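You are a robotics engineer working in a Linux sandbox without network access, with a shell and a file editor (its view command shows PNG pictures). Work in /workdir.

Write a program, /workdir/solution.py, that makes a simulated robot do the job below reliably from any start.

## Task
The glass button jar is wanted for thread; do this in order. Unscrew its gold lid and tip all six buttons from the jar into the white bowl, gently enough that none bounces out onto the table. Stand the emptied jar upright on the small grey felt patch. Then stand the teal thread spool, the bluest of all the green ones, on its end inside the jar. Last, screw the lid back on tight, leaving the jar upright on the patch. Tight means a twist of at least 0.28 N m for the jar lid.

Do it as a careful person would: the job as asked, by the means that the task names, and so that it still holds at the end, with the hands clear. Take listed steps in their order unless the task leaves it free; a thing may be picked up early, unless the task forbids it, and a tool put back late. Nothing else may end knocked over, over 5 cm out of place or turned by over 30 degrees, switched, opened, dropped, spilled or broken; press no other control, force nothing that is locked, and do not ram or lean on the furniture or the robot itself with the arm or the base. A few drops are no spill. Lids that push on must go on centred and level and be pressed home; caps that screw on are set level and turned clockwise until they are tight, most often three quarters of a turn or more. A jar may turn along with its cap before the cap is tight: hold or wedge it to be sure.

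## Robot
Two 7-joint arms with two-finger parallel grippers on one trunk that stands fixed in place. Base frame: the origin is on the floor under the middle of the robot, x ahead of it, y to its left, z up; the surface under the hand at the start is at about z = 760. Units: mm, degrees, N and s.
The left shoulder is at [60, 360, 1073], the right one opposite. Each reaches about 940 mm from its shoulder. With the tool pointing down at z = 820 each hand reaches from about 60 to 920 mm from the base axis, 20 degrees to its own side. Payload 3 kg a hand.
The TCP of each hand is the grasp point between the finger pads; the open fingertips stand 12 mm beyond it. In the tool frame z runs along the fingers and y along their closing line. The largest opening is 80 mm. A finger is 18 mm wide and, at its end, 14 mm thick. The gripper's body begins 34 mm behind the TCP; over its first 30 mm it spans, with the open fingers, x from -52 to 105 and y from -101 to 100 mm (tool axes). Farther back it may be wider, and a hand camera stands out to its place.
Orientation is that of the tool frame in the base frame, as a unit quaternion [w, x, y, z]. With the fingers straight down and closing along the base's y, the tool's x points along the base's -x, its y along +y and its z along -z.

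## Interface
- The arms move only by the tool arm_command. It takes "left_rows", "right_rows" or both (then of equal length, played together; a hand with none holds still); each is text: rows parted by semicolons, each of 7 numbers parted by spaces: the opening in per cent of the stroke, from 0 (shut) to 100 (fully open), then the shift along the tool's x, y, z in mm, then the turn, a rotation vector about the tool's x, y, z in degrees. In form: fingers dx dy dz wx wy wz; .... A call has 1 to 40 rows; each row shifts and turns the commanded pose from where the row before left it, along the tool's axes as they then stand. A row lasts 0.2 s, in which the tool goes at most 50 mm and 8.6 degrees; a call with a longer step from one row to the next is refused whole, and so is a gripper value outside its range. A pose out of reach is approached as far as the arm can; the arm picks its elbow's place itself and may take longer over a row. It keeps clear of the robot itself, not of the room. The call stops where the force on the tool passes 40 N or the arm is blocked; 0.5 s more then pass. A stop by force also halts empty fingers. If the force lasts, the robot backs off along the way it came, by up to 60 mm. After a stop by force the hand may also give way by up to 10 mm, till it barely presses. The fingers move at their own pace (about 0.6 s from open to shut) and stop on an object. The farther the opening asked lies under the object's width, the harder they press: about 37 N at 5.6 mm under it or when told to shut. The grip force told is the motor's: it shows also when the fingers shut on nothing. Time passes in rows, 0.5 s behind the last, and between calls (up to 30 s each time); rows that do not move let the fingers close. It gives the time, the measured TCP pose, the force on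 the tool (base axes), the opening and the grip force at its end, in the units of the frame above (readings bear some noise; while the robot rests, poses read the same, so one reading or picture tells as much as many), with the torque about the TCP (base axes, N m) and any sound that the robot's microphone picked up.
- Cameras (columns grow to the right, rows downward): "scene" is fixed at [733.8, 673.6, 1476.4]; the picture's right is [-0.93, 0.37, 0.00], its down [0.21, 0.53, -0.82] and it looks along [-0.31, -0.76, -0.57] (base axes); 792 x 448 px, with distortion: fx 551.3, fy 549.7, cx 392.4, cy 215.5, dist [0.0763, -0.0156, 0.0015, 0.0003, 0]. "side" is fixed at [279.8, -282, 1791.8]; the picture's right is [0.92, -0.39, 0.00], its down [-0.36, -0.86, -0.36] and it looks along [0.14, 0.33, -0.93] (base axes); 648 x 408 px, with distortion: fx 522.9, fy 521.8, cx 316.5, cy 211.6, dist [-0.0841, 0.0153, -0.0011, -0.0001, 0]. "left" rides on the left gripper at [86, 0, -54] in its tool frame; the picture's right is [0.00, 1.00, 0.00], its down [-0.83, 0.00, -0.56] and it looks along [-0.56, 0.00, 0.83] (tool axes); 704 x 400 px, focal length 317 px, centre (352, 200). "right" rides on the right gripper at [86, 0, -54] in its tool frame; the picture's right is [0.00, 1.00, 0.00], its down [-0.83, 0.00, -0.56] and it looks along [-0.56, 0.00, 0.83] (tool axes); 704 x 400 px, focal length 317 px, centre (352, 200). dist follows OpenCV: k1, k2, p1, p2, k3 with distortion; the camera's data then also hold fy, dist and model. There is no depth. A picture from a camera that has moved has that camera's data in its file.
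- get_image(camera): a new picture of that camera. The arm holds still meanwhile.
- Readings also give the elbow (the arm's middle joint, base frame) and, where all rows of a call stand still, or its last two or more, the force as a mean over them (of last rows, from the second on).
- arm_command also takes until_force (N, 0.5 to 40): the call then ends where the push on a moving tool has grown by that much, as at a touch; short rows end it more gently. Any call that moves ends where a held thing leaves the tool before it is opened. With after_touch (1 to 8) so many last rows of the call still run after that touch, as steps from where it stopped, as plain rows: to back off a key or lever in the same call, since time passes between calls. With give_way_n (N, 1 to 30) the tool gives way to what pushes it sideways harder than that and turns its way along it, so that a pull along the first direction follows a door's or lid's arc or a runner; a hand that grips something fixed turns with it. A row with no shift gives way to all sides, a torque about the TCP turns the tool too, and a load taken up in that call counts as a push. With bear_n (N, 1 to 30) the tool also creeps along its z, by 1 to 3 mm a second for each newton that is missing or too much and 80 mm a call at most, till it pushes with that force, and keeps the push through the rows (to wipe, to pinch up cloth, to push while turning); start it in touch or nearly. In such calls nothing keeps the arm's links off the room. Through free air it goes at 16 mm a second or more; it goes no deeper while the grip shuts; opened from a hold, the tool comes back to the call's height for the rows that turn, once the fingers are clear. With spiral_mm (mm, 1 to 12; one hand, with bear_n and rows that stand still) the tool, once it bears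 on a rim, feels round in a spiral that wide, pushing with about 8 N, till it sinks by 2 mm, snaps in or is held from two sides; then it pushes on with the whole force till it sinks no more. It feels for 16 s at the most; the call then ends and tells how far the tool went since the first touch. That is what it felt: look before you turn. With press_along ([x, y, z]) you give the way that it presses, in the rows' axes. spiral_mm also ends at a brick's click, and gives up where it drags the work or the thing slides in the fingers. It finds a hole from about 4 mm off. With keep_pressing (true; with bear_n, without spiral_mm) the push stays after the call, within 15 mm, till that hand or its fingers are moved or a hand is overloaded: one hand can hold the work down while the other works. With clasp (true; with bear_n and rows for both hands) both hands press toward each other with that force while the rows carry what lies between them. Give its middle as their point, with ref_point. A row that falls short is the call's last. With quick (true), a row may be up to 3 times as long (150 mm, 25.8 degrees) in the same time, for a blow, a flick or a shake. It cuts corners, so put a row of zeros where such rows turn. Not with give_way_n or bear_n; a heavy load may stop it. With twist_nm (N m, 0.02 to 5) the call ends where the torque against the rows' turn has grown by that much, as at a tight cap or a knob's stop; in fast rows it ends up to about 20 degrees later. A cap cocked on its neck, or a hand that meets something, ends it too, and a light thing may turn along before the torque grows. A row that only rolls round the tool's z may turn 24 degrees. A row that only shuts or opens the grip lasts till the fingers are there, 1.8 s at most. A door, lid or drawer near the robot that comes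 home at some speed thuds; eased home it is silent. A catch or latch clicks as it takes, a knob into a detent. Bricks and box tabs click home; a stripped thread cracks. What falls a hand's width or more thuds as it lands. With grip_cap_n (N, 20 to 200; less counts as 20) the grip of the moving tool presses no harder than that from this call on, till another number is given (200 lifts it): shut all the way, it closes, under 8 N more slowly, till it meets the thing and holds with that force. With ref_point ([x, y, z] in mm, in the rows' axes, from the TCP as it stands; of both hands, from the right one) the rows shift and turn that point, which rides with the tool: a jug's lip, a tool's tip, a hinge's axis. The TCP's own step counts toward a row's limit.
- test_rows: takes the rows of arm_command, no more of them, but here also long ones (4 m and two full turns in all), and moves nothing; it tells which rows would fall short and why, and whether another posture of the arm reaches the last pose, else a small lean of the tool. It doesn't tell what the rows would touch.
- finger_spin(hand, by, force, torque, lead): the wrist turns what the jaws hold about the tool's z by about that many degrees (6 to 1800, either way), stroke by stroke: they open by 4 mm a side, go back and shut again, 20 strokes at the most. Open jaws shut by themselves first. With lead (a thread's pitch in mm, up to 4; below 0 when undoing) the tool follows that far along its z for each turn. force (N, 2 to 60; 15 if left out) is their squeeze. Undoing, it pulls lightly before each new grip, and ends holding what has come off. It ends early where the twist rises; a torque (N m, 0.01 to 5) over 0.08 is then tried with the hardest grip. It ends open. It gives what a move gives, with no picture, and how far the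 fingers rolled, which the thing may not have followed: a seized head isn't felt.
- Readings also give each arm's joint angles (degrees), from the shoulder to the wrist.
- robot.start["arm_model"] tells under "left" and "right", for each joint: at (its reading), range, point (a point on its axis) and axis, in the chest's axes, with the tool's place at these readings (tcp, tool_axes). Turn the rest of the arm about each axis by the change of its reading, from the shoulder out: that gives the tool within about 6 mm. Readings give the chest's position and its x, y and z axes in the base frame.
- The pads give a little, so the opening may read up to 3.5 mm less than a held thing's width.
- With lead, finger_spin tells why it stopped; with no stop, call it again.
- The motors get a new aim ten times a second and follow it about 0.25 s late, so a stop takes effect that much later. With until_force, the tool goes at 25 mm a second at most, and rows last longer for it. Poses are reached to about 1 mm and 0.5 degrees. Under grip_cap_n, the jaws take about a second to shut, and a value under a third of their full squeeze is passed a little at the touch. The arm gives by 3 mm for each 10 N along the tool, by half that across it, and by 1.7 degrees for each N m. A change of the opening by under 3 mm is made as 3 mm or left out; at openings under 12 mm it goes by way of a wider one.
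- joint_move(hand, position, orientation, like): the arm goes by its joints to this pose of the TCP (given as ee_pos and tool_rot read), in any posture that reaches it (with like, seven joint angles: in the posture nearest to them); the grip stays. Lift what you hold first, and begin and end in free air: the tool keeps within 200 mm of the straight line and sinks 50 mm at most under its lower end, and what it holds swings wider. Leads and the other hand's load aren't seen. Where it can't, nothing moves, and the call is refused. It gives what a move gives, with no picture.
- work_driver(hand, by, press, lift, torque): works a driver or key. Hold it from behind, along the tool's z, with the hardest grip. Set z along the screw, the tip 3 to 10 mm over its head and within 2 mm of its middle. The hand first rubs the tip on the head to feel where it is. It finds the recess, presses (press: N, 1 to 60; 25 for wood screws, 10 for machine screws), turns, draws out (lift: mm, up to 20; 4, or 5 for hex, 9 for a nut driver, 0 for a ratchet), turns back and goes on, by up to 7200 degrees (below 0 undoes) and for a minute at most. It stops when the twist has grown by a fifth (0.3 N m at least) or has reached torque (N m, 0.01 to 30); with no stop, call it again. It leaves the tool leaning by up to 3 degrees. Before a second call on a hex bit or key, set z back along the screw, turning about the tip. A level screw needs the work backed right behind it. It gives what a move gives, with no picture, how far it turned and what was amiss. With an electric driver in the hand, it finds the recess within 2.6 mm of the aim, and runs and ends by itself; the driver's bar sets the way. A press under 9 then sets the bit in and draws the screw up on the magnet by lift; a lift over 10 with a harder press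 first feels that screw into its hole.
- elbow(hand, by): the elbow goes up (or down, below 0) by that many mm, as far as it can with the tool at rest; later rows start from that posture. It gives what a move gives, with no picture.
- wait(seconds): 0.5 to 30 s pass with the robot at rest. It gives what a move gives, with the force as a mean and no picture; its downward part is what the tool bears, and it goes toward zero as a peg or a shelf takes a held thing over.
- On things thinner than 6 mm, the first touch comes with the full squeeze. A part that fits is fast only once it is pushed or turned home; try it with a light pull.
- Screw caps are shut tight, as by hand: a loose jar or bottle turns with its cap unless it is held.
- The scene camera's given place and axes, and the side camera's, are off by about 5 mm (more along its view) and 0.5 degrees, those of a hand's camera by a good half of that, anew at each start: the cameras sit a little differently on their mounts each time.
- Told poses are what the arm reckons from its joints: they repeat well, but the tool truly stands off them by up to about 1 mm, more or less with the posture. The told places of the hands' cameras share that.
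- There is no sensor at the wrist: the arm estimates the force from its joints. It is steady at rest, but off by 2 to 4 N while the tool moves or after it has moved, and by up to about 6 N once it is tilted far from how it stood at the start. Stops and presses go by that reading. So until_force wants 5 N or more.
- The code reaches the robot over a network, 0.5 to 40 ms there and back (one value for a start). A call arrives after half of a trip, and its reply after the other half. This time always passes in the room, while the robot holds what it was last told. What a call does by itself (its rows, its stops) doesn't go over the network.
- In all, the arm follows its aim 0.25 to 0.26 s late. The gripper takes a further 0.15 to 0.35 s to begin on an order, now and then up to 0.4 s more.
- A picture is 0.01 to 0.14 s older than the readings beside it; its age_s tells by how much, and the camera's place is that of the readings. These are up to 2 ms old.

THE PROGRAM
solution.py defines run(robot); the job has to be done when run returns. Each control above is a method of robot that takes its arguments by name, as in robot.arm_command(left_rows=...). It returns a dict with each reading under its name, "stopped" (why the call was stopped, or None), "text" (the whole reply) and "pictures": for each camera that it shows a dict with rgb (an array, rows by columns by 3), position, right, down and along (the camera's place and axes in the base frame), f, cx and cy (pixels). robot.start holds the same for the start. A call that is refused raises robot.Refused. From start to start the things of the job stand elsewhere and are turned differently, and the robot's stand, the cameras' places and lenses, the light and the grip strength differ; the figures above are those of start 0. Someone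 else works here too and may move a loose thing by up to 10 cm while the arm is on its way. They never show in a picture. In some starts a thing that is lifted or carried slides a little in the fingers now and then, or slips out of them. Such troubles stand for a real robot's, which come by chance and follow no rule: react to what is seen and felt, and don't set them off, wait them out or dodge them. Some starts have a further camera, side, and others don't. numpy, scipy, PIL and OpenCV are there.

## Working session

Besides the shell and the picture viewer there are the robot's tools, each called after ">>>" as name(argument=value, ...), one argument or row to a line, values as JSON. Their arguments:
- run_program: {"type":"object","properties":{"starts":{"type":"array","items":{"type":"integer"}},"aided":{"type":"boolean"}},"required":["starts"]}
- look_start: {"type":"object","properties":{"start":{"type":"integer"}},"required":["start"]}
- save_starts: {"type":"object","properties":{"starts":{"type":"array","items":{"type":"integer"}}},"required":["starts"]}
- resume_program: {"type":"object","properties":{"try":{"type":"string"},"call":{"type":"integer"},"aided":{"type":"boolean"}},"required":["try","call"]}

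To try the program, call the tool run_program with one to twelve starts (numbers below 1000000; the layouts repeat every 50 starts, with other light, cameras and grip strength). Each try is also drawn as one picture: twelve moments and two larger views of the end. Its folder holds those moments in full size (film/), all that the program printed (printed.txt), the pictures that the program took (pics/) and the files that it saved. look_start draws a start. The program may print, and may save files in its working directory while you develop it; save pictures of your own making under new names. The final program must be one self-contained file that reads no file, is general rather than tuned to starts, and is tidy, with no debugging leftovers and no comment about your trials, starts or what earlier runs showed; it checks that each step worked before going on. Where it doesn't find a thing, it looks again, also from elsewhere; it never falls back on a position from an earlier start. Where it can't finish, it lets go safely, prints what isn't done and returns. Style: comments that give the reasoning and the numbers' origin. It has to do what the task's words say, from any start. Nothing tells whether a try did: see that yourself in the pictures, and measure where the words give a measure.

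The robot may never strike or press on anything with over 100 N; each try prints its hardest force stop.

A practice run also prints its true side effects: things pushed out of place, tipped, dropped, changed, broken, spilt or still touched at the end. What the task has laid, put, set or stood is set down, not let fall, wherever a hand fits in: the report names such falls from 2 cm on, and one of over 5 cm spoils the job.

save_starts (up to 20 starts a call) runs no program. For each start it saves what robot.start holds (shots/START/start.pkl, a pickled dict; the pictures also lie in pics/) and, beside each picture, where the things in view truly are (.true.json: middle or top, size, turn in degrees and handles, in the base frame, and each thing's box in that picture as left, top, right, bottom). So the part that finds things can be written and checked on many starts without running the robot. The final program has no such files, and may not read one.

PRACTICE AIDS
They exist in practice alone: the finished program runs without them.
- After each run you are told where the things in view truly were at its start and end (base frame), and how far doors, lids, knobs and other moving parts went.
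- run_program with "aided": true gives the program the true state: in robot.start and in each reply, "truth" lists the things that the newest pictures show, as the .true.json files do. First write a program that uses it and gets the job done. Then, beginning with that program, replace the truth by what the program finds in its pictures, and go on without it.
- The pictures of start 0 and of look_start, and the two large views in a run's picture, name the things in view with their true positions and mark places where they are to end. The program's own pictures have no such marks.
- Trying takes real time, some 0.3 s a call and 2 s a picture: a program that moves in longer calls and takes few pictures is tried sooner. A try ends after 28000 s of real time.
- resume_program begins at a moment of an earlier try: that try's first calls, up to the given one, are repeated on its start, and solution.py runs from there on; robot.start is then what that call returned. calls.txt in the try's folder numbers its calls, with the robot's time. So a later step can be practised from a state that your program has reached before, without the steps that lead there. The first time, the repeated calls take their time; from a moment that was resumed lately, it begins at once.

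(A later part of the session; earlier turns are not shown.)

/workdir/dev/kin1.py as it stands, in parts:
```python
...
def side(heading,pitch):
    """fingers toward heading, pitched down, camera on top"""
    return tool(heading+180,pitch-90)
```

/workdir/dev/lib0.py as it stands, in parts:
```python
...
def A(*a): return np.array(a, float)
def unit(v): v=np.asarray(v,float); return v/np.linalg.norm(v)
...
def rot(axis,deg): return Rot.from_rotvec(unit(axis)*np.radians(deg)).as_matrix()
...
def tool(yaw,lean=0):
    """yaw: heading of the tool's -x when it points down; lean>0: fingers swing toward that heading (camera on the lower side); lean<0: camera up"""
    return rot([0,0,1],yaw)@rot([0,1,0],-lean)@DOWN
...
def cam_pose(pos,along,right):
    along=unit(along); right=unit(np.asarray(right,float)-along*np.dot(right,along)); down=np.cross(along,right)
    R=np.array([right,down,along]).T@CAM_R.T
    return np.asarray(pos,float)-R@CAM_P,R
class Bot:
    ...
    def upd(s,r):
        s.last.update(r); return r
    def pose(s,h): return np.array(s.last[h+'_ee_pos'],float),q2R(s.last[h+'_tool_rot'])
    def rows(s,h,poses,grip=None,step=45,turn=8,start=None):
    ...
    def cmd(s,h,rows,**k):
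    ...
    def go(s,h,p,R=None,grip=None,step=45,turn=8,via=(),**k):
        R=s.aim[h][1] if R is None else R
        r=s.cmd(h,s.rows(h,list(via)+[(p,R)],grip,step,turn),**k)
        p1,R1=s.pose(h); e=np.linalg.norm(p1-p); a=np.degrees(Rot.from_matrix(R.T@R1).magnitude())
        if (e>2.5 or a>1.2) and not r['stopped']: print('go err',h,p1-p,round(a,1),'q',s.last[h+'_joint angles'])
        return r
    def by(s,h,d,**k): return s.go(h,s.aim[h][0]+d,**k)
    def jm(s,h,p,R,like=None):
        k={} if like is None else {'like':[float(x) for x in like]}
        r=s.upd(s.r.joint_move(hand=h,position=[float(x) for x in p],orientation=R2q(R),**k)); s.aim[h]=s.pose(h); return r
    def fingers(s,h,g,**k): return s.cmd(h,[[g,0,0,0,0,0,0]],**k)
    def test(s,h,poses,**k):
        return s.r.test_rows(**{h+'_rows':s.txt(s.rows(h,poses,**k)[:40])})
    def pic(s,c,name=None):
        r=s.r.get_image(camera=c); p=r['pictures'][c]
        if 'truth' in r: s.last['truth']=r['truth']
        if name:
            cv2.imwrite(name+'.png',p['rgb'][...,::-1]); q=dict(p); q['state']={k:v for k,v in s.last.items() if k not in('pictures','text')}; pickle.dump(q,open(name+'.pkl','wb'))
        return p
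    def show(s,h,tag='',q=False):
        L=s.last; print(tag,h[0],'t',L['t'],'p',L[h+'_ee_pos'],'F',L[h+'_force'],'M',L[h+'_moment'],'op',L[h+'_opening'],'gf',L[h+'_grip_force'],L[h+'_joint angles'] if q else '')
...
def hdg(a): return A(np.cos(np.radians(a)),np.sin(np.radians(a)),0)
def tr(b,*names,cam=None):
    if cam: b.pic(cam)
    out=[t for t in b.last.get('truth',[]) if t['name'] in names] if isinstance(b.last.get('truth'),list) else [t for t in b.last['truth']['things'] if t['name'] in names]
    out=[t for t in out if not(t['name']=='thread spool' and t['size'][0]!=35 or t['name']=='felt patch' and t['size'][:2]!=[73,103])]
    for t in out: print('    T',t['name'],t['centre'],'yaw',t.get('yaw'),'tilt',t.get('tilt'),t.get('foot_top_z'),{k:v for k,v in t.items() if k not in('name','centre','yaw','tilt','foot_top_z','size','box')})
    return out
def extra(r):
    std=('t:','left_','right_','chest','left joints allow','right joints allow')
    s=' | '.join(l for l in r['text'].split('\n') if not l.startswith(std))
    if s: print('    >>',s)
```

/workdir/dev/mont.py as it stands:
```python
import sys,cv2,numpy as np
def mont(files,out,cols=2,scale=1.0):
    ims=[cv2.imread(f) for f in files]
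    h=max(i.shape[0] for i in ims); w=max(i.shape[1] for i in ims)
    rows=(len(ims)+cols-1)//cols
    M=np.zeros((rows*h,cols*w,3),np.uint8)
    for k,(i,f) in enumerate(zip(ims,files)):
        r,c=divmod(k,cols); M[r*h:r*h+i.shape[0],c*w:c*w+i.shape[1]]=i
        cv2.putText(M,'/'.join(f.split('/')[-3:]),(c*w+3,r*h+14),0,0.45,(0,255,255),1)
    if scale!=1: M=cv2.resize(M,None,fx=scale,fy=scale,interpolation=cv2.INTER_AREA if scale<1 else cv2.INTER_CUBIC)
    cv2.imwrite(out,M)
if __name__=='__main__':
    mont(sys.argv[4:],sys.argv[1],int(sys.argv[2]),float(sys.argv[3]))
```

View /tmp/a.png

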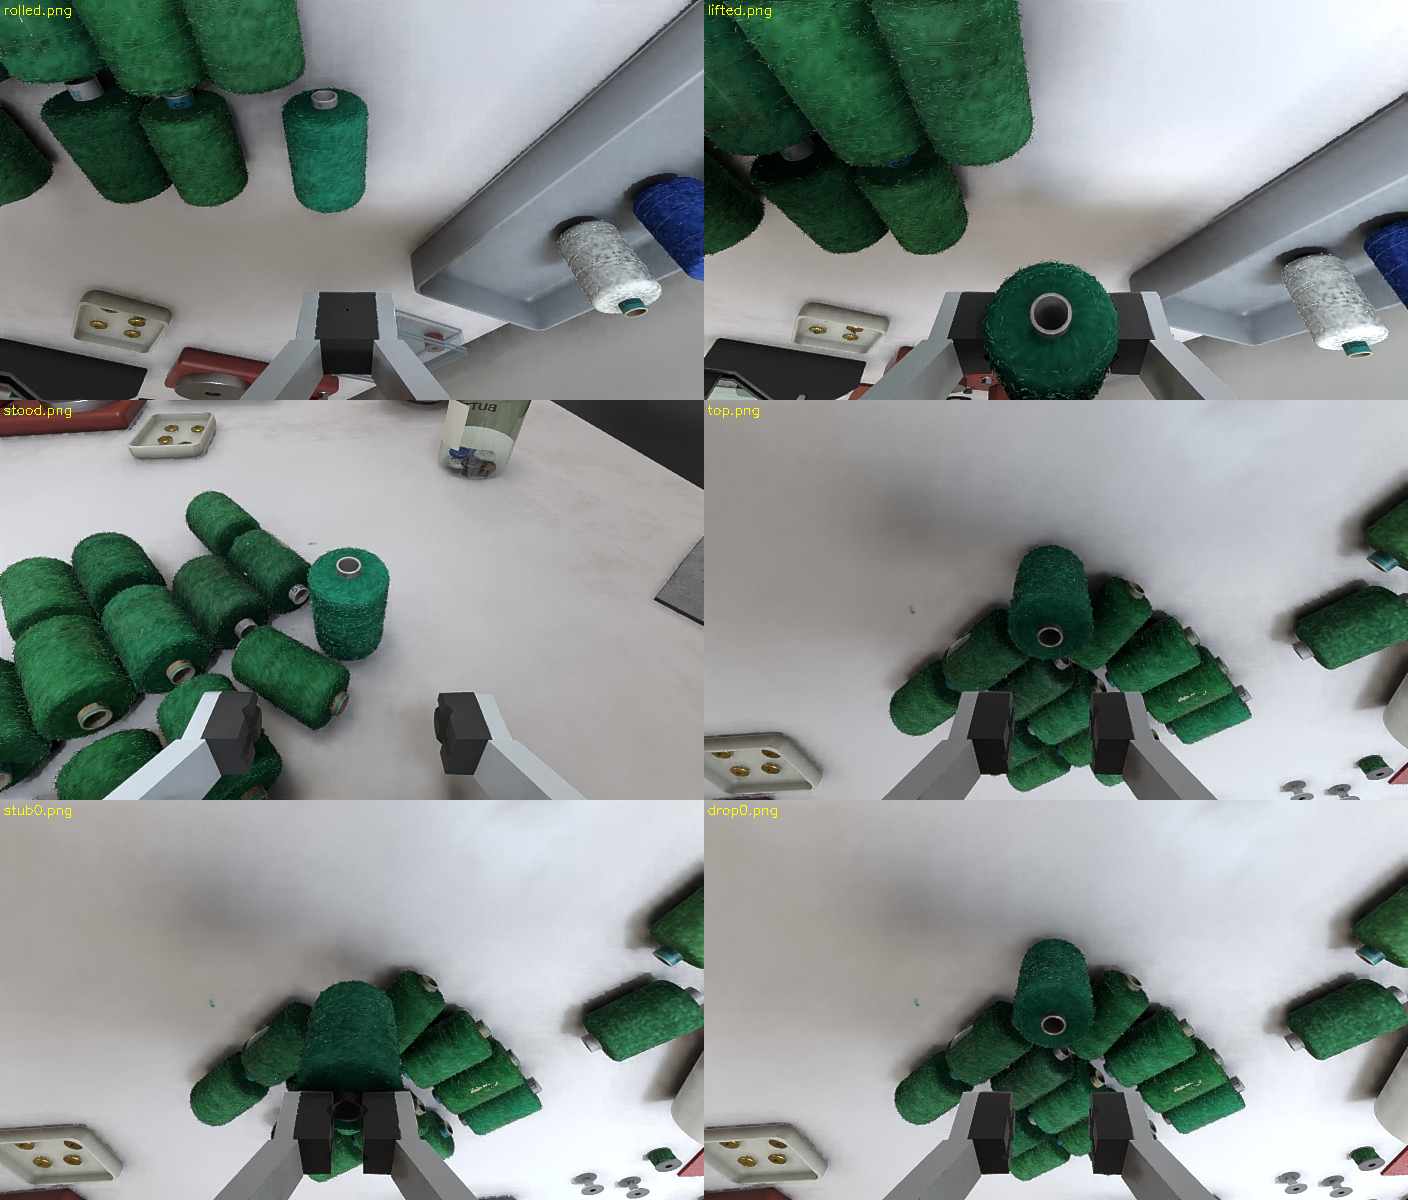

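```bash
cd /workdir
cat > dev/x5.py <<'E'
def run(robot):
    b=Bot(robot); h='left'
    J=A(430,71,0); hd=100
    R=side(hd,6); d=hdg(hd); P=J+Z*810-6*d
    b.go('left',A(450,330,1100),tool(-80))
    b.jm('right',P-70*d+Z*150,R,like=[37,37,-5,126,110,77,17])
    b.go('right',P-70*d,R); b.go('right',P,R,step=15); b.fingers('right',0); b.show('right','held')
    def lid(a,dz=0):
        R=tool(hd+180+a,25); return J+Z*(859.5+dz)-2*R[:,2],R
    def arc(a0,a1,z0,z1,n=None):
        n=int(np.ceil(abs(a1-a0)/5)); return [lid(a0+(a1-a0)*i/n,z0+(z1-z0)*i/n) for i in range(1,n+1)]
    b.go(h,*lid(-40,100)); b.go(h,*lid(-40,15),step=20); b.go(h,*lid(-40),step=2,until_force=6); b.show(h,q=True)
    z=0
    for i in range(8):
        b.fingers(h,0); b.show(h,'grip')
        b.cmd(h,b.rows(h,arc(-40,40,z,z+0.7))); z+=0.7; b.show(h,'turned',q=True)
        b.pic('right','un%d'%i); tr(b,'button jar','jar lid')
        r=b.go(h,*lid(40,z+10),step=1,until_force=6); b.show(h,'pull')
        if not r['stopped']: break
        b.go(h,*lid(40,z)); b.fingers(h,85); b.cmd(h,b.rows(h,arc(40,-40,z,z)))
    b.go(h,*lid(0,40),step=10); b.pic('right','off'); b.pic(h,'lidheld'); tr(b,'button jar','jar lid')
    L=A(520,230,0); R=tool(-60,25)
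    b.go(h,L+Z*800-2*R[:,2],R,via=[(L+Z*900,R)]); b.by(h,-Z*20,step=10); b.by(h,-Z*20,step=1,until_force=5); b.show(h,'lid down'); b.fingers(h,90); b.by(h,Z*100,step=20)
    b.pic(h,'lidtable'); tr(b,'jar lid'); b.pic('right','mouth')
    b.go(h,A(450,350,1100),tool(0))
    # pour
    h='right'; B=A(607,-220,0)
    b.by(h,Z*70,step=20)
    def pp(roll,pitch,head,zlip):
        R=side(head,pitch)@rot(Z,roll); x=R[:,0]; c=48*x+5*R[:,2]
        dn=unit(-Z+x*x[2]); lip=c+22*dn
        return B+Z*zlip-lip,R
    path=[pp(0,10,100,930),pp(-30,20,100,905),pp(-60,30,100,870),pp(-90,35,100,840),pp(-110,35,100,825)]
    print(b.test(h,path+[pp(-180,35,100,820)])['text'])
    b.cmd(h,b.rows(h,path,step=30,turn=6)); b.show(h,'pre',q=True)
    for r in(-120,-130,-140,-150,-160,-180):
        x=b.go(h,*pp(r,35,100,820),turn=2); extra(x); b.pic(h,'pour%d'%-r); print(r,'tilt',np.degrees(np.arccos(b.pose(h)[1][2,0])).round(),[t['centre'][2] for t in b.last['truth'] if t['name']=='button'],b.last[h+'_joint angles'])
    b.cmd(h,b.rows(h,[pp(-140,35,100,830)]+path[::-1]))
    F=A(375,200,0); R=side(hd,6); P=F+Z*813-6*d
    b.go(h,P+Z*40,R,via=[(P+Z*90,R)]); b.by(h,-Z*30,step=10); b.by(h,-Z*20,step=1,until_force=5); b.show(h,'felt',q=True); b.pic(h,'onfelt'); tr(b,'button jar','felt patch')
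    b.go('left',*cam_pose(F+Z*980+hdg(100)*20,-Z,hdg(10))); b.pic('left','into')
E
cat dev/lib0.py dev/kin1.py dev/x5.py > solution.py
```

```text
(no output)
```

>>> run_program(
  starts=[0],
  aided=true,
)

```text
start 0: the program ran to its end; ended at 110 s after 66 calls; force stops 0; side effects: button jar is still touched; picture: runs/008_start0/film.png
truly, at the start (base frame, mm): button jar middle [430.0, 71.0, 809.0], turned -178.0 degrees; damping bowl middle [607.0, -220.0, 786.0], turned -13.0 degrees; button middle [416.0, 70.0, 766.0], turned -178.0 degrees; button middle [437.0, 59.0, 766.0], turned -138.0 degrees; button middle [436.0, 83.0, 766.0], turned -98.0 degrees; button middle [424.0, 59.0, 769.0], turned -58.0 degrees; button middle [444.0, 71.0, 769.0], turned -18.0 degrees; button middle [423.0, 83.0, 769.0], turned 22.0 degrees; felt patch middle [375.0, 200.0, 761.0], turned -65.0 degrees; thread spool middle [858.0, 39.0, 778.0], turned 31.0 degrees; jar lid middle [430.0, 71.0, 854.0], turned -178.0 degrees; snap press lever middle [862.0, -310.0, 1070.0], turned to -0.0 degrees (shut 0.0, open 32.0); moss green thread spool middle [668.0, 178.0, 775.0], turned 34.0 degrees; lint roller middle [719.0, 296.0, 785.0], turned 1.0 degrees; forest green thread spool middle [696.0, 195.0, 775.0], turned 33.0 degrees; tailors chalk middle [652.0, -370.0, 763.0], turned -70.0 degrees
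truly, at the end (base frame, mm): button jar middle [373.0, 198.0, 812.0], turned 176.0 degrees; damping bowl middle [607.0, -220.0, 786.0], turned -13.0 degrees; button middle [590.0, -223.0, 772.0], turned 128.0 degrees; button middle [594.0, -218.0, 769.0], turned 15.0 degrees; button middle [619.0, -233.0, 769.0], turned -1.0 degrees; button middle [614.0, -205.0, 769.0], turned -102.0 degrees; felt patch middle [375.0, 199.0, 761.0], turned -65.0 degrees; thread spool middle [858.0, 39.0, 778.0], turned 31.0 degrees; jar lid middle [518.0, 229.0, 767.0], turned 120.0 degrees; moss green thread spool middle [668.0, 178.0, 775.0], turned 34.0 degrees; forest green thread spool middle [696.0, 195.0, 775.0], turned 33.0 degrees; lint roller middle [719.0, 296.0, 785.0], turned 1.0 degrees; forest green thread spool middle [701.0, 94.0, 775.0], turned 33.0 degrees; felt patch middle [671.0, 385.0, 761.0], turned -85.0 degrees; forest green thread spool middle [728.0, 108.0, 775.0], turned 33.0 degrees; taped bottle green thread spool middle [709.0, 16.0, 777.0], turned 34.0 degrees
truly, parts that move: snap press lever turns from 0 (shut) to 32 (open) degrees: -0 at the start, -0 to -0 on the way, -0 at the end; stitch length dial turns from -60 (shut) to 60 (open) degrees: -20 at the start, -20 to -20 on the way, -20 at the end
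, 101.9, -5.4, -93.3]
    T button jar [429.0, 71.0, 812.0] yaw -178.0 tilt 1 [762.0, 861.0] {}
    T jar lid [429.0, 72.0, 860.0] yaw 142.0 tilt 1 [852.0, 868.0] {}
pull l t 62.0 p [428.9, 71.8, 873.2] F [2.1, 0.3, -0.5] M [0.01, 0.1, -0.25] op 52.9 gf 37.4 
    T button jar [430.0, 71.0, 813.0] yaw -178.0 tilt 0 [763.0, 862.0] {}
    T jar lid [429.0, 72.0, 897.0] yaw 100.0 tilt 3 [888.0, 907.0] {}
go err left [-0.38 -0.63 -2.81] 0.7 q [23.3, 24.1, -4.6, 137.3, 92.0, 18.5, -129.6]
STOP left stopped in row 6 (left hand): the force on the tool changed by as much as was asked; the commanded pose now li
lid down l t 68.6 p [519.1, 229.5, 775.1] F [0.7, -2.1, -0.7] M [0.2, 0.09, -0.01] op 52.7 gf 36.5 
    T jar lid [518.0, 229.0, 767.0] yaw 120.0 tilt 0 [760.0, 775.0] {}
go err right [ 0.66 -0.09  3.5 ] 0.3 q [41.1, 28.2, -10.3, 131.0, 110.0, 81.0, 21.9]
every row is in reach
pre r t 83.2 p [645.3, -209.0, 863.8] F [0.5, -4.3, -0.9] M [0.15, 0.04, -0.28] op 62.1 gf 35.7 [26.2, 38.9, -29.3, 105.6, 74.1, 80.8, -72.7]
-120 tilt 114.0 [843.0, 837.0, 844.0, 836.0, 833.0, 835.0] [25.8, 37.8, -28.5, 107.1, 73.6, 80.1, -82.9]
-130 tilt 121.0 [849.0, 838.0, 850.0, 841.0, 834.0, 839.0] [25.5, 36.3, -27.9, 108.7, 73.0, 79.5, -93.0]
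-140 tilt 129.0 [822.0, 769.0, 836.0, 778.0, 772.0, 777.0] [25.3, 34.6, -27.2, 110.6, 72.4, 78.5, -103.5]
go err right [ 0.49 -1.16  2.28] 0.2 q [26.5, 33.6, -28.5, 112.0, 72.3, 78.6, -113.7]
-150 tilt 135.0 [772.0, 769.0, 776.0, 769.0, 769.0, 772.0] [26.5, 33.6, -28.5, 112.0, 72.3, 78.6, -113.7]
-160 tilt 140.0 [772.0, 769.0, 776.0, 769.0, 769.0, 772.0] [25.8, 32.7, -27.8, 113.1, 71.9, 78.2, -124.1]
go err right [ 0.84 -1.33  2.19] 0.4 q [24.4, 31.2, -26.4, 114.6, 70.7, 77.3, -144.2]
-180 tilt 145.0 [772.0, 769.0, 776.0, 769.0, 769.0, 772.0] [24.4, 31.2, -26.4, 114.6, 70.7, 77.3, -144.2]
go err right [-0.14 -1.49  4.1 ] 0.5 q [50.9, 35.8, -3.5, 121.3, 124.1, 72.4, 20.4]
go err right [ 0.06 -1.09  4.7 ] 0.5 q [50.3, 40.2, -3.0, 119.1, 124.6, 73.5, 18.4]
STOP right stopped in row 16 (right hand): the force on the tool changed by as much as was asked; the commanded pose now 
felt r t 107.5 p [376.1, 193.4, 814.3] F [-1.3, -3.4, -0.3] M [0.06, -0.29, -0.49] op 61.6 gf 33.0 [50.0, 42.3, -2.7, 118.0, 124.7, 74.0, 17.6]
    T button jar [375.0, 201.0, 813.0] yaw 177.0 tilt 3 [762.0, 864.0] {}
    T felt patch [375.0, 200.0, 761.0] yaw -65.0 tilt 0 [760.0, 763.0] {}
go err left [ 6.98 -1.15 13.96] 3.9 q [18.2, 0.6, 19.3, 144.8, -23.4, 60.8, -24.0]
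```

```bash
cd /workdir; D=$(ls -d runs/* | tail -1); head -c -1900 $D/printed.txt | cut -c1-150; cd $D; python3 ../../dev/mont.py /tmp/a.png 3 0.8 un0.png off.png lidheld.png mouth.png pour120.png pour150.png pour180.png onfelt.png into.png
```

```text
held r t 10.3 p [430.5, 65.0, 809.9] F [-1.5, -4.4, -0.5] M [0.06, -0.04, -0.63] op 62.4 gf 36.7 
 l t 15.8 p [429.9, 72.0, 861.7] F [1.9, -2.3, 1.0] M [0.25, 0.0, -0.09] op 79.9 gf 0.0 [43.5, 10.6, -10.0, 140.9, 48.2, 37.3, -127.3]
grip l t 17.6 p [429.9, 72.0, 861.5] F [1.9, -2.2, 0.7] M [0.25, 0.04, -0.14] op 53.2 gf 36.8 
turned l t 21.5 p [428.0, 71.8, 862.4] F [0.4, -1.1, 2.6] M [0.09, -0.02, -0.18] op 53.2 gf 36.6 [53.7, 12.7, -3.0, 142.0, 101.3, -3.9, -91.2]
    T button jar [429.0, 71.0, 809.0] yaw -178.0 tilt 0 [760.0, 858.0] {}
    T jar lid [429.0, 71.0, 855.0] yaw -98.0 tilt 0 [847.0, 862.0] {}
STOP left stopped in row 5 (left hand): the force on the tool changed by as much as was asked; the commanded pose now li
pull l t 23.1 p [428.5, 71.9, 863.5] F [1.3, -0.3, -3.2] M [0.24, 0.11, -0.1] op 53.2 gf 36.8 
grip l t 30.3 p [430.4, 72.5, 862.1] F [1.0, -0.6, -0.9] M [0.1, 0.14, 0.11] op 52.9 gf 36.5 
turned l t 34.0 p [428.5, 72.3, 862.4] F [-0.1, -1.0, 4.6] M [0.06, 0.31, -0.09] op 52.9 gf 37.0 [50.2, 12.8, 0.4, 142.0, 100.5, -4.7, -91.1]
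    T button jar [430.0, 71.0, 809.0] yaw -178.0 tilt 0 [760.0, 858.0] {}
    T jar lid [430.0, 71.0, 856.0] yaw -18.0 tilt 0 [848.0, 864.0] {}
STOP left stopped in row 6 (left hand): the force on the tool changed by as much as was asked; the commanded pose now li
pull l t 35.8 p [429.1, 72.5, 864.5] F [1.1, -0.4, 0.1] M [-0.04, 0.23, 0.0] op 52.9 gf 37.4 
grip l t 43.0 p [430.9, 70.9, 863.3] F [2.1, -2.5, -0.8] M [0.15, 0.42, -0.06] op 52.7 gf 36.8 
turned l t 46.7 p [429.9, 71.3, 863.2] F [3.4, 0.7, 2.9] M [0.26, 0.08, -0.14] op 52.7 gf 36.8 [49.0, 13.3, 1.3, 139.8, 109.2, -5.3, -99.7]
    T button jar [430.0, 70.0, 810.0] yaw -178.0 tilt 1 [761.0, 860.0] {}
    T jar lid [430.0, 71.0, 858.0] yaw 63.0 tilt 1 [850.0, 866.0] {}
STOP left stopped in row 7 (left hand): the force on the tool changed by as much as was asked; the commanded pose now li
pull l t 48.5 p [430.0, 71.3, 865.5] F [3.4, -1.0, 0.3] M [0.18, 0.02, -0.14] op 52.7 gf 36.9 
grip l t 55.7 p [430.3, 71.3, 863.8] F [1.6, -1.7, 0.1] M [0.21, 0.31, 0.07] op 52.9 gf 36.1 
turned l t 59.4 p [429.0, 72.2, 863.7] F [3.2, -0.7, 0.3] M [0.25, -0.12, 0.07] op 52.9 gf 37.1 [41.9, 12.6, 8.4, 141.6, 101.9, -5.4, -93.3]
    T button jar [429.0, 71.0, 812.0] yaw -178.0 tilt 1 [762.0, 861.0] {}
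    T jar lid [429.0, 72.0, 860.0] yaw 142.0 tilt 1 [852.0, 868.0] {}
pull l t 62.0 p [428.9, 71.8, 873.2] F [2.1, 0.3, -0.5] M [0.01, 0.1, -0.25] op 52.9 gf 37.4 
    T button jar [430.0, 71.0, 813.0] yaw -178.0 tilt 0 [763.0, 862.0] {}
    T jar lid [429.0, 72.0, 897.0] yaw 100.0 tilt 3 [888.0, 907.0] {}
go err left [-0.38 -0.63 -2.81] 0.7 q [23.3, 24.1, -4.6, 137.3, 92.0, 18.5, -129.6]
STOP left stopped in row 6 (left hand): the force on the tool changed by as much as was asked; the commanded pos
```

View /tmp/a.png

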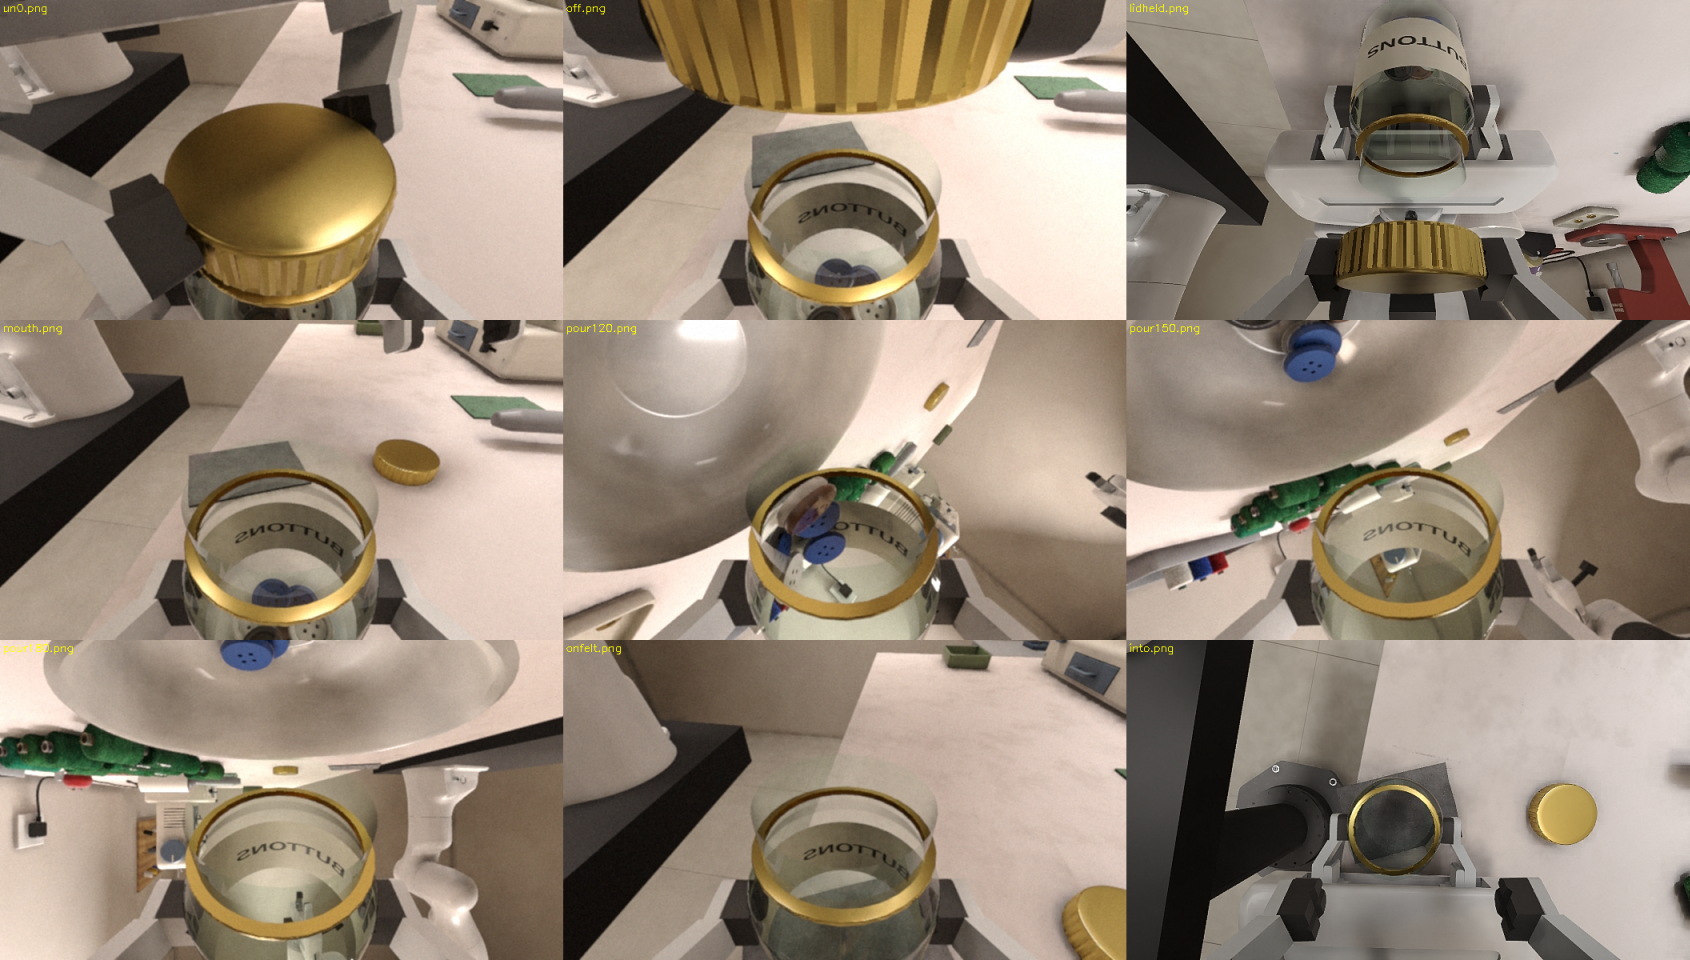

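```bash
cd /workdir
tail -8 runs/008_start0/calls.txt
cat > dev/x6.py <<'E'
def run(robot):
    b=Bot(robot); h='left'; hd=100; d=hdg(hd)
    b.fingers('right',100); b.aim['right']=b.pose('right'); b.by('right',-d*60,step=15); b.pic('right','free'); t=tr(b,'button jar')
    J=np.array(t[0]['centre']); J[2]=0
    R=tool(hd+180)
    b.go(h,J+Z*1000,R,grip=0); b.go(h,J+Z*885,R); b.go(h,J+Z*866,step=2,until_force=5); b.show(h,'in')
    for op in(10,14,18,22,26,40):
        b.fingers(h,op/0.8); b.upd(robot.wait(seconds=0.5)); b.show(h,'open %d'%op)
    b.fingers(h,11); b.by(h,-Z*25,step=1,until_force=5); b.show(h,'deep')
    b.go(h,J+Z*1000); 
    b.pic('right','free2'); t=tr(b,'button jar'); J=np.array(t[0]['centre']); J[2]=0
    L=A(518,229,0); R=tool(-60,25)
    b.go(h,L+Z*900,R,grip=90); b.go(h,L+Z*790-2*R[:,2],step=20); b.go(h,L+Z*773.5-2*R[:,2],step=2,until_force=5); b.fingers(h,0); b.show(h,'lid'); b.by(h,Z*150,step=20)
    b.go('right',J+Z*813-6*d,side(hd,6),step=10); b.fingers('right',0)
    def lid(a,dz=0):
        R=tool(hd+180+a,25); return J+Z*(862.5+dz)-2*R[:,2],R
    def arc(a0,a1,z0,z1,turn=5):
        n=int(np.ceil(abs(a1-a0)/turn)); return [lid(a0+(a1-a0)*i/n,z0+(z1-z0)*i/n) for i in range(1,n+1)]
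    b.go(h,*lid(40,50)); b.go(h,*lid(40,18),step=10); b.pic('right','lidabove'); tr(b,'button jar','jar lid')
    b.go(h,*lid(40,-2),step=1,until_force=5); b.show(h,'set'); z=b.pose(h)[0][2]-lid(40)[0][2]-1; print('z',z)
    b.go(h,*lid(40,z)); tr(b,'button jar','jar lid',cam='right')
    for i in range(3):
        b.cmd(h,b.rows(h,arc(40,-40,z,z-0.9))); z-=0.9; b.show(h,'turned'); tr(b,'button jar','jar lid',cam='right')
        b.fingers(h,85); b.cmd(h,b.rows(h,arc(-40,40,z,z))); b.fingers(h,0)
    def yaw(R): return np.degrees(np.arctan2(R[1,1],R[0,1]))
    for k in range(2):
      for a in range(40,-40,-4):
        r=b.cmd(h,b.rows(h,arc(a,a-4,z,z-0.04,2))); z-=.04
        p=b.pic('right'); t={x['name']:x for x in b.last['truth']}
        print(a-4,'lag %.1f'%(yaw(b.pose(h)[1])-yaw(b.aim[h][1])),'Ml',b.last['left_moment'][2],'Mr',b.last['right_moment'][2],'lid',t['jar lid']['yaw'],t['jar lid']['centre'][2],'jar',t['button jar']['yaw'],[l for l in r['text'].split('\n') if 'sound' in l or 'hear' in l])
      break
E
cat dev/lib0.py dev/kin1.py dev/x6.py > solution.py
```

```text
59 94.0 s get_image
60 99.4 s arm_command
61 102.7 s arm_command
62 103.9 s arm_command
63 107.5 s arm_command
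64 107.5 s get_image
65 110.3 s arm_command
66 110.3 s get_image
```

>>> resume_program(
  try="runs/008_start0",
  call=64,
  aided=true,
)

```text
start 0: the program ran to its end; ended at 222 s after 90 calls; force stops 1, the hardest at 45 N; side effects: button jar tipped; picture: runs/009_start0/film.png
truly, at the start (base frame, mm): button jar middle [430.0, 71.0, 809.0], turned -178.0 degrees; damping bowl middle [607.0, -220.0, 786.0], turned -13.0 degrees; button middle [416.0, 70.0, 766.0], turned -178.0 degrees; button middle [437.0, 59.0, 766.0], turned -138.0 degrees; button middle [436.0, 83.0, 766.0], turned -98.0 degrees; button middle [424.0, 59.0, 769.0], turned -58.0 degrees; button middle [444.0, 71.0, 769.0], turned -18.0 degrees; button middle [423.0, 83.0, 769.0], turned 22.0 degrees; felt patch middle [375.0, 200.0, 761.0], turned -65.0 degrees; thread spool middle [858.0, 39.0, 778.0], turned 31.0 degrees; jar lid middle [430.0, 71.0, 854.0], turned -178.0 degrees; snap press lever middle [862.0, -310.0, 1070.0], turned to -0.0 degrees (shut 0.0, open 32.0); moss green thread spool middle [668.0, 178.0, 775.0], turned 34.0 degrees; lint roller middle [719.0, 296.0, 785.0], turned 1.0 degrees; forest green thread spool middle [696.0, 195.0, 775.0], turned 33.0 degrees; tailors chalk middle [652.0, -370.0, 763.0], turned -70.0 degrees
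truly, at the end (base frame, mm): button jar middle [577.0, 134.0, 792.0], turned -149.0 degrees; damping bowl middle [607.0, -220.0, 786.0], turned -13.0 degrees; button middle [590.0, -223.0, 772.0], turned 128.0 degrees; button middle [594.0, -218.0, 769.0], turned 15.0 degrees; button middle [618.0, -204.0, 776.0], turned -158.0 degrees; button middle [619.0, -233.0, 769.0], turned -1.0 degrees; button middle [614.0, -205.0, 769.0], turned -102.0 degrees; button middle [612.0, -208.0, 772.0], turned -135.0 degrees; felt patch middle [375.0, 200.0, 761.0], turned -65.0 degrees; thread spool middle [858.0, 39.0, 778.0], turned 31.0 degrees; jar lid middle [518.0, 229.0, 767.0], turned 120.0 degrees; moss green thread spool middle [668.0, 178.0, 775.0], turned 34.0 degrees; forest green thread spool middle [696.0, 195.0, 775.0], turned 33.0 degrees; lint roller middle [719.0, 296.0, 785.0], turned 1.0 degrees; forest green thread spool middle [701.0, 94.0, 775.0], turned 33.0 degrees; felt patch middle [671.0, 385.0, 761.0], turned -85.0 degrees
truly, parts that move: snap press lever turns from 0 (shut) to 32 (open) degrees: -0 at the start, -0 to -0 on the way, -0 at the end; stitch length dial turns from -60 (shut) to 60 (open) degrees: -20 at the start, -20 to -20 on the way, -20 at the end
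 force on the tool changed by as much as was asked; the commanded pose now li
lid l t 158.3 p [520.7, 229.4, 877.4] F [2.1, -0.7, 0.4] M [0.19, 0.28, -0.02] op 0.0 gf 29.2 
    T button jar [577.0, 134.0, 792.0] yaw -149.0 tilt 90 [753.0, 831.0] {}
    T jar lid [518.0, 229.0, 767.0] yaw 120.0 tilt 0 [760.0, 775.0] {}
set l t 171.5 p [371.9, 198.3, 862.7] F [1.4, -1.8, 1.3] M [0.27, 0.1, 0.07] op 0.0 gf 28.4 
z -2.6126155740732884
    T button jar [577.0, 134.0, 792.0] yaw -149.0 tilt 90 [753.0, 831.0] {}
    T jar lid [518.0, 229.0, 767.0] yaw 120.0 tilt 0 [760.0, 775.0] {}
turned l t 175.9 p [373.5, 198.5, 859.9] F [2.0, -2.1, -0.6] M [0.04, 0.2, 0.15] op 0.0 gf 28.3 
    T button jar [577.0, 134.0, 792.0] yaw -149.0 tilt 90 [753.0, 831.0] {}
    T jar lid [518.0, 229.0, 767.0] yaw 120.0 tilt 0 [760.0, 775.0] {}
turned l t 186.4 p [373.4, 198.3, 858.7] F [1.7, -3.0, -0.4] M [0.3, 0.17, -0.07] op 0.0 gf 28.4 
    T button jar [577.0, 134.0, 792.0] yaw -149.0 tilt 90 [753.0, 831.0] {}
    T jar lid [518.0, 229.0, 767.0] yaw 120.0 tilt 0 [760.0, 775.0] {}
turned l t 196.7 p [373.9, 197.7, 856.8] F [1.9, -2.4, -1.1] M [0.1, 0.19, -0.07] op 0.0 gf 29.0 
    T button jar [577.0, 134.0, 792.0] yaw -149.0 tilt 90 [753.0, 831.0] {}
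    T jar lid [518.0, 229.0, 767.0] yaw 120.0 tilt 0 [760.0, 775.0] {}
36 lag -0.0 Ml -0.02 Mr -0.44 lid 120.0 767.0 jar -149.0 []
32 lag -0.1 Ml 0.04 Mr -0.35 lid 120.0 767.0 jar -149.0 []
28 lag -0.1 Ml -0.12 Mr -0.37 lid 120.0 767.0 jar -149.0 []
24 lag -0.1 Ml -0.05 Mr -0.37 lid 120.0 767.0 jar -149.0 []
20 lag -0.2 Ml -0.11 Mr -0.35 lid 120.0 767.0 jar -149.0 []
16 lag -0.2 Ml -0.03 Mr -0.36 lid 120.0 767.0 jar -149.0 []
12 lag -0.1 Ml -0.12 Mr -0.41 lid 120.0 767.0 jar -149.0 []
8 lag 0.1 Ml -0.07 Mr -0.41 lid 120.0 767.0 jar -149.0 []
4 lag -0.1 Ml 0.1 Mr -0.41 lid 120.0 767.0 jar -149.0 []
0 lag -0.1 Ml -0.08 Mr -0.4 lid 120.0 767.0 jar -149.0 []
-4 lag -0.1 Ml -0.16 Mr -0.42 lid 120.0 767.0 jar -149.0 []
-8 lag 0.2 Ml -0.3 Mr -0.4 lid 120.0 767.0 jar -149.0 []
-12 lag -0.0 Ml -0.16 Mr -0.41 lid 120.0 767.0 jar -149.0 []
-16 lag -0.1 Ml 0.07 Mr -0.4 lid 120.0 767.0 jar -149.0 []
-20 lag 0.1 Ml 0.01 Mr -0.4 lid 120.0 767.0 jar -149.0 []
-24 lag -0.1 Ml 0.07 Mr -0.4 lid 120.0 767.0 jar -149.0 []
-28 lag -0.1 Ml 0.13 Mr -0.41 lid 120.0 767.0 jar -149.0 []
-32 lag -0.1 Ml 0.11 Mr -0.41 lid 120.0 767.0 jar -149.0 []
-36 lag 0.0 Ml -0.06 Mr -0.49 lid 120.0 767.0 jar -149.0 []
-40 lag 0.2 Ml 0.1 Mr -0.49 lid 120.0 767.0 jar -149.0 []
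```

```bash
cd /workdir; D=$(ls -d runs/* | tail -1); head -c -1900 $D/printed.txt | cut -c1-150
```

```text
    T button jar [374.0, 197.0, 812.0] yaw 177.0 tilt 0 [763.0, 861.0] {}
in l t 116.9 p [373.8, 197.8, 866.4] F [0.6, -2.4, 1.4] M [0.11, -0.05, 0.16] op 0.0 gf 25.5 
open 10 l t 119.1 p [373.9, 197.7, 866.5] F [0.7, -2.6, 1.5] M [0.09, -0.02, 0.14] op 8.9 gf 0.1 
open 14 l t 123.4 p [373.8, 197.8, 866.5] F [0.1, -2.1, 1.6] M [0.09, -0.05, 0.17] op 10.0 gf 0.0 
open 18 l t 129.9 p [373.8, 197.8, 866.5] F [0.3, -2.1, 1.5] M [0.1, -0.07, 0.17] op 11.6 gf 0.0 
open 22 l t 136.4 p [373.8, 197.9, 866.5] F [0.4, -2.1, 1.5] M [0.07, -0.09, 0.17] op 12.4 gf 0.1 
open 26 l t 142.9 p [373.8, 197.9, 866.5] F [0.5, -2.1, 1.6] M [0.09, -0.07, 0.17] op 12.7 gf 0.1 
open 40 l t 149.5 p [373.8, 197.9, 866.5] F [0.4, -2.1, 1.3] M [0.07, -0.08, 0.18] op 13.0 gf 0.1 
STOP left stopped in row 4 (left hand): the force on the tool changed by as much as was asked; the commanded pose now li
deep l t 151.9 p [373.8, 198.0, 866.3] F [0.4, -1.8, 1.8] M [0.08, -0.09, 0.17] op 8.4 gf 0.1 
    T button jar [373.0, 198.0, 945.0] yaw 177.0 tilt 2 [895.0, 995.0] {}
STOP left stopped in row 4 (left hand): the force on the tool passed its limit at 45 N (the readings are from after the 
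STOP left stopped in row 3 (left hand): the force on the tool changed by as much as was asked; the commanded pose now li
lid l t 158.3 p [520.7, 229.4, 877.4] F [2.1, -0.7, 0.4] M [0.19, 0.28, -0.02] op 0.0 gf 29.2 
    T button jar [577.0, 134.0, 792.0] yaw -149.0 tilt 90 [753.0, 831.0] {}
    T jar lid [518.0, 229.0, 767.0] yaw 120.0 tilt 0 [760.0, 775.0] {}
set l t 171.5 p [371.9, 198.3, 862.7] F [1.4, -1.8, 1.3] M [0.27, 0.1, 0.07] op 0.0 gf 28.4 
z -2.6126155740732884
    T button jar [577.0, 134.0, 792.0] yaw -149.0 tilt 90 [753.0, 831.0] {}
    T jar lid [518.0, 229.0, 767.0] yaw 120.0 tilt 0 [760.0, 775.0] {}
turned l t 175.9 p
```

```bash
cd /workdir
python3 - <<'E'
s=open('dev/x6.py').read()
a=s.index("    R=tool(hd+180)\n"); b=s.index("    L=A(518")
s=s[:a]+s[b:]
s=s.replace("b.go(h,L+Z*900,R,grip=90)","b.go(h,L+Z*1000,R,grip=90)")
open('dev/x6.py','w').write(s)
E
cat dev/lib0.py dev/kin1.py dev/x6.py > solution.py
```

```text
(no output)
```

>>> resume_program(
  try="runs/008_start0",
  call=64,
  aided=true,
)

```text
start 0: the program ran to its end; ended at 183 s after 71 calls; force stops 0; side effects: button jar is still touched; button jar/cap is still touched; picture: runs/010_start0/film.png
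truly, at the start (base frame, mm): button jar middle [430.0, 71.0, 809.0], turned -178.0 degrees; damping bowl middle [607.0, -220.0, 786.0], turned -13.0 degrees; button middle [416.0, 70.0, 766.0], turned -178.0 degrees; button middle [437.0, 59.0, 766.0], turned -138.0 degrees; button middle [436.0, 83.0, 766.0], turned -98.0 degrees; button middle [424.0, 59.0, 769.0], turned -58.0 degrees; button middle [444.0, 71.0, 769.0], turned -18.0 degrees; button middle [423.0, 83.0, 769.0], turned 22.0 degrees; felt patch middle [375.0, 200.0, 761.0], turned -65.0 degrees; thread spool middle [858.0, 39.0, 778.0], turned 31.0 degrees; jar lid middle [430.0, 71.0, 854.0], turned -178.0 degrees; snap press lever middle [862.0, -310.0, 1070.0], turned to -0.0 degrees (shut 0.0, open 32.0); moss green thread spool middle [668.0, 178.0, 775.0], turned 34.0 degrees; lint roller middle [719.0, 296.0, 785.0], turned 1.0 degrees; forest green thread spool middle [696.0, 195.0, 775.0], turned 33.0 degrees; tailors chalk middle [652.0, -370.0, 763.0], turned -70.0 degrees
truly, at the end (base frame, mm): button jar middle [374.0, 197.0, 812.0], turned 173.0 degrees; damping bowl middle [607.0, -220.0, 786.0], turned -13.0 degrees; button middle [590.0, -223.0, 772.0], turned 128.0 degrees; button middle [594.0, -218.0, 769.0], turned 15.0 degrees; button middle [618.0, -204.0, 776.0], turned -158.0 degrees; button middle [619.0, -233.0, 769.0], turned -1.0 degrees; button middle [612.0, -208.0, 772.0], turned -135.0 degrees; felt patch middle [376.0, 200.0, 761.0], turned -66.0 degrees; thread spool middle [858.0, 39.0, 778.0], turned 31.0 degrees; jar lid middle [374.0, 197.0, 857.0], turned -134.0 degrees; moss green thread spool middle [668.0, 178.0, 775.0], turned 34.0 degrees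; forest green thread spool middle [696.0, 195.0, 775.0], turned 33.0 degrees; lint roller middle [719.0, 296.0, 785.0], turned 1.0 degrees; forest green thread spool middle [701.0, 94.0, 775.0], turned 33.0 degrees; felt patch middle [671.0, 385.0, 761.0], turned -85.0 degrees; forest green thread spool middle [728.0, 108.0, 775.0], turned 33.0 degrees
truly, parts that move: snap press lever turns from 0 (shut) to 32 (open) degrees: -0 at the start, -0 to -0 on the way, -0 at the end
.8, 230.6, 775.5] F [0.4, -1.3, 1.4] M [0.25, 0.14, 0.09] op 52.4 gf 36.3 
    T button jar [374.0, 197.0, 812.0] yaw 177.0 tilt 0 [763.0, 861.0] {}
    T jar lid [374.0, 197.0, 874.0] yaw 140.0 tilt 0 [867.0, 882.0] {}
STOP left stopped in row 18 (left hand): the force on the tool changed by as much as was asked; the commanded pose now l
set l t 131.9 p [372.5, 198.6, 867.8] F [1.4, -0.7, 1.6] M [0.09, 0.16, -0.1] op 52.4 gf 36.1 
z 2.4873844259266207
    T button jar [374.0, 197.0, 812.0] yaw 177.0 tilt 0 [763.0, 861.0] {}
    T jar lid [374.0, 196.0, 860.0] yaw 140.0 tilt 0 [852.0, 867.0] {}
turned l t 136.4 p [375.3, 198.0, 866.8] F [-1.3, 2.2, 5.8] M [0.01, 0.21, 0.02] op 52.4 gf 36.5 
    T button jar [374.0, 196.0, 812.0] yaw 176.0 tilt 0 [763.0, 861.0] {}
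    T jar lid [374.0, 196.0, 859.0] yaw 60.0 tilt 0 [851.0, 867.0] {}
turned l t 147.5 p [374.6, 197.3, 864.5] F [-1.8, -0.3, 2.8] M [-0.15, -0.14, 0.19] op 52.7 gf 36.9 
    T button jar [374.0, 197.0, 812.0] yaw 176.0 tilt 0 [763.0, 861.0] {}
    T jar lid [374.0, 197.0, 858.0] yaw -20.0 tilt 0 [850.0, 866.0] {}
turned l t 157.5 p [374.6, 196.8, 862.7] F [-0.1, 0.9, 0.4] M [0.03, 0.19, 0.16] op 53.2 gf 37.1 
    T button jar [375.0, 197.0, 812.0] yaw 176.0 tilt 0 [763.0, 861.0] {}
    T jar lid [375.0, 196.0, 857.0] yaw -100.0 tilt 0 [850.0, 865.0] {}
36 lag -0.2 Ml -0.16 Mr -0.43 lid -104.0 857.0 jar 176.0 []
32 lag 0.2 Ml -0.03 Mr -0.47 lid -107.0 857.0 jar 176.0 []
28 lag 0.2 Ml 0.17 Mr -0.54 lid -111.0 857.0 jar 176.0 []
24 lag 0.5 Ml -0.01 Mr -0.63 lid -115.0 857.0 jar 176.0 []
20 lag 0.5 Ml 0.39 Mr -0.75 lid -119.0 857.0 jar 176.0 []
16 lag 0.7 Ml 0.27 Mr -0.94 lid -123.0 857.0 jar 176.0 []
12 lag 0.9 Ml 0.37 Mr -0.98 lid -127.0 857.0 jar 175.0 []
8 lag 0.8 Ml 0.51 Mr -1.13 lid -131.0 857.0 jar 175.0 []
4 lag 1.0 Ml 0.49 Mr -1.08 lid -132.0 857.0 jar 175.0 []
0 lag 0.9 Ml 0.4 Mr -1.1 lid -131.0 857.0 jar 175.0 []
-4 lag 1.2 Ml 0.68 Mr -1.33 lid -133.0 857.0 jar 174.0 []
-8 lag 1.9 Ml 1.03 Mr -1.72 lid -134.0 857.0 jar 173.0 []
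-12 lag 1.8 Ml 1.18 Mr -1.47 lid -134.0 857.0 jar 173.0 []
-16 lag 1.1 Ml 0.69 Mr -0.94 lid -133.0 857.0 jar 173.0 []
-20 lag 0.8 Ml 0.39 Mr -0.97 lid -133.0 857.0 jar 174.0 []
-24 lag 0.9 Ml 0.45 Mr -1.03 lid -133.0 857.0 jar 174.0 []
-28 lag 1.7 Ml 0.74 Mr -1.3 lid -134.0 857.0 jar 173.0 []
-32 lag 2.1 Ml 1.04 Mr -1.14 lid -134.0 857.0 jar 173.0 []
-36 lag 1.5 Ml 0.92 Mr -1.33 lid -134.0 857.0 jar 173.0 []
-40 lag 1.1 Ml 0.72 Mr -1.18 lid -134.0 857.0 jar 173.0 []
```

```bash
cd /workdir; D=$(ls -d runs/* | tail -1); head -c -1900 $D/printed.txt | cut -c1-150
```

```text
    T button jar [374.0, 197.0, 812.0] yaw 177.0 tilt 0 [763.0, 861.0] {}
lid l t 119.8 p [516.8, 230.6, 775.5] F [0.4, -1.3, 1.4] M [0.25, 0.14, 0.09] op 52.4 gf 36.3 
    T button jar [374.0, 197.0, 812.0] yaw 177.0 tilt 0 [763.0, 861.0] {}
    T jar lid [374.0, 197.0, 874.0] yaw 140.0 tilt 0 [867.0, 882.0] {}
STOP left stopped in row 18 (left hand): the force on the tool changed by as much as was asked; the commanded pose now l
set l t 131.9 p [372.5, 198.6, 867.8] F [1.4, -0.7, 1.6] M [0.09, 0.16, -0.1] op 52.4 gf 36.1 
z 2.4873844259266207
    T button jar [374.0, 197.0, 812.0] yaw 177.0 tilt 0 [763.0, 861.0] {}
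    T jar lid [374.0, 196.0, 860.0] yaw 140.0 tilt 0 [852.0, 867.0] {
```

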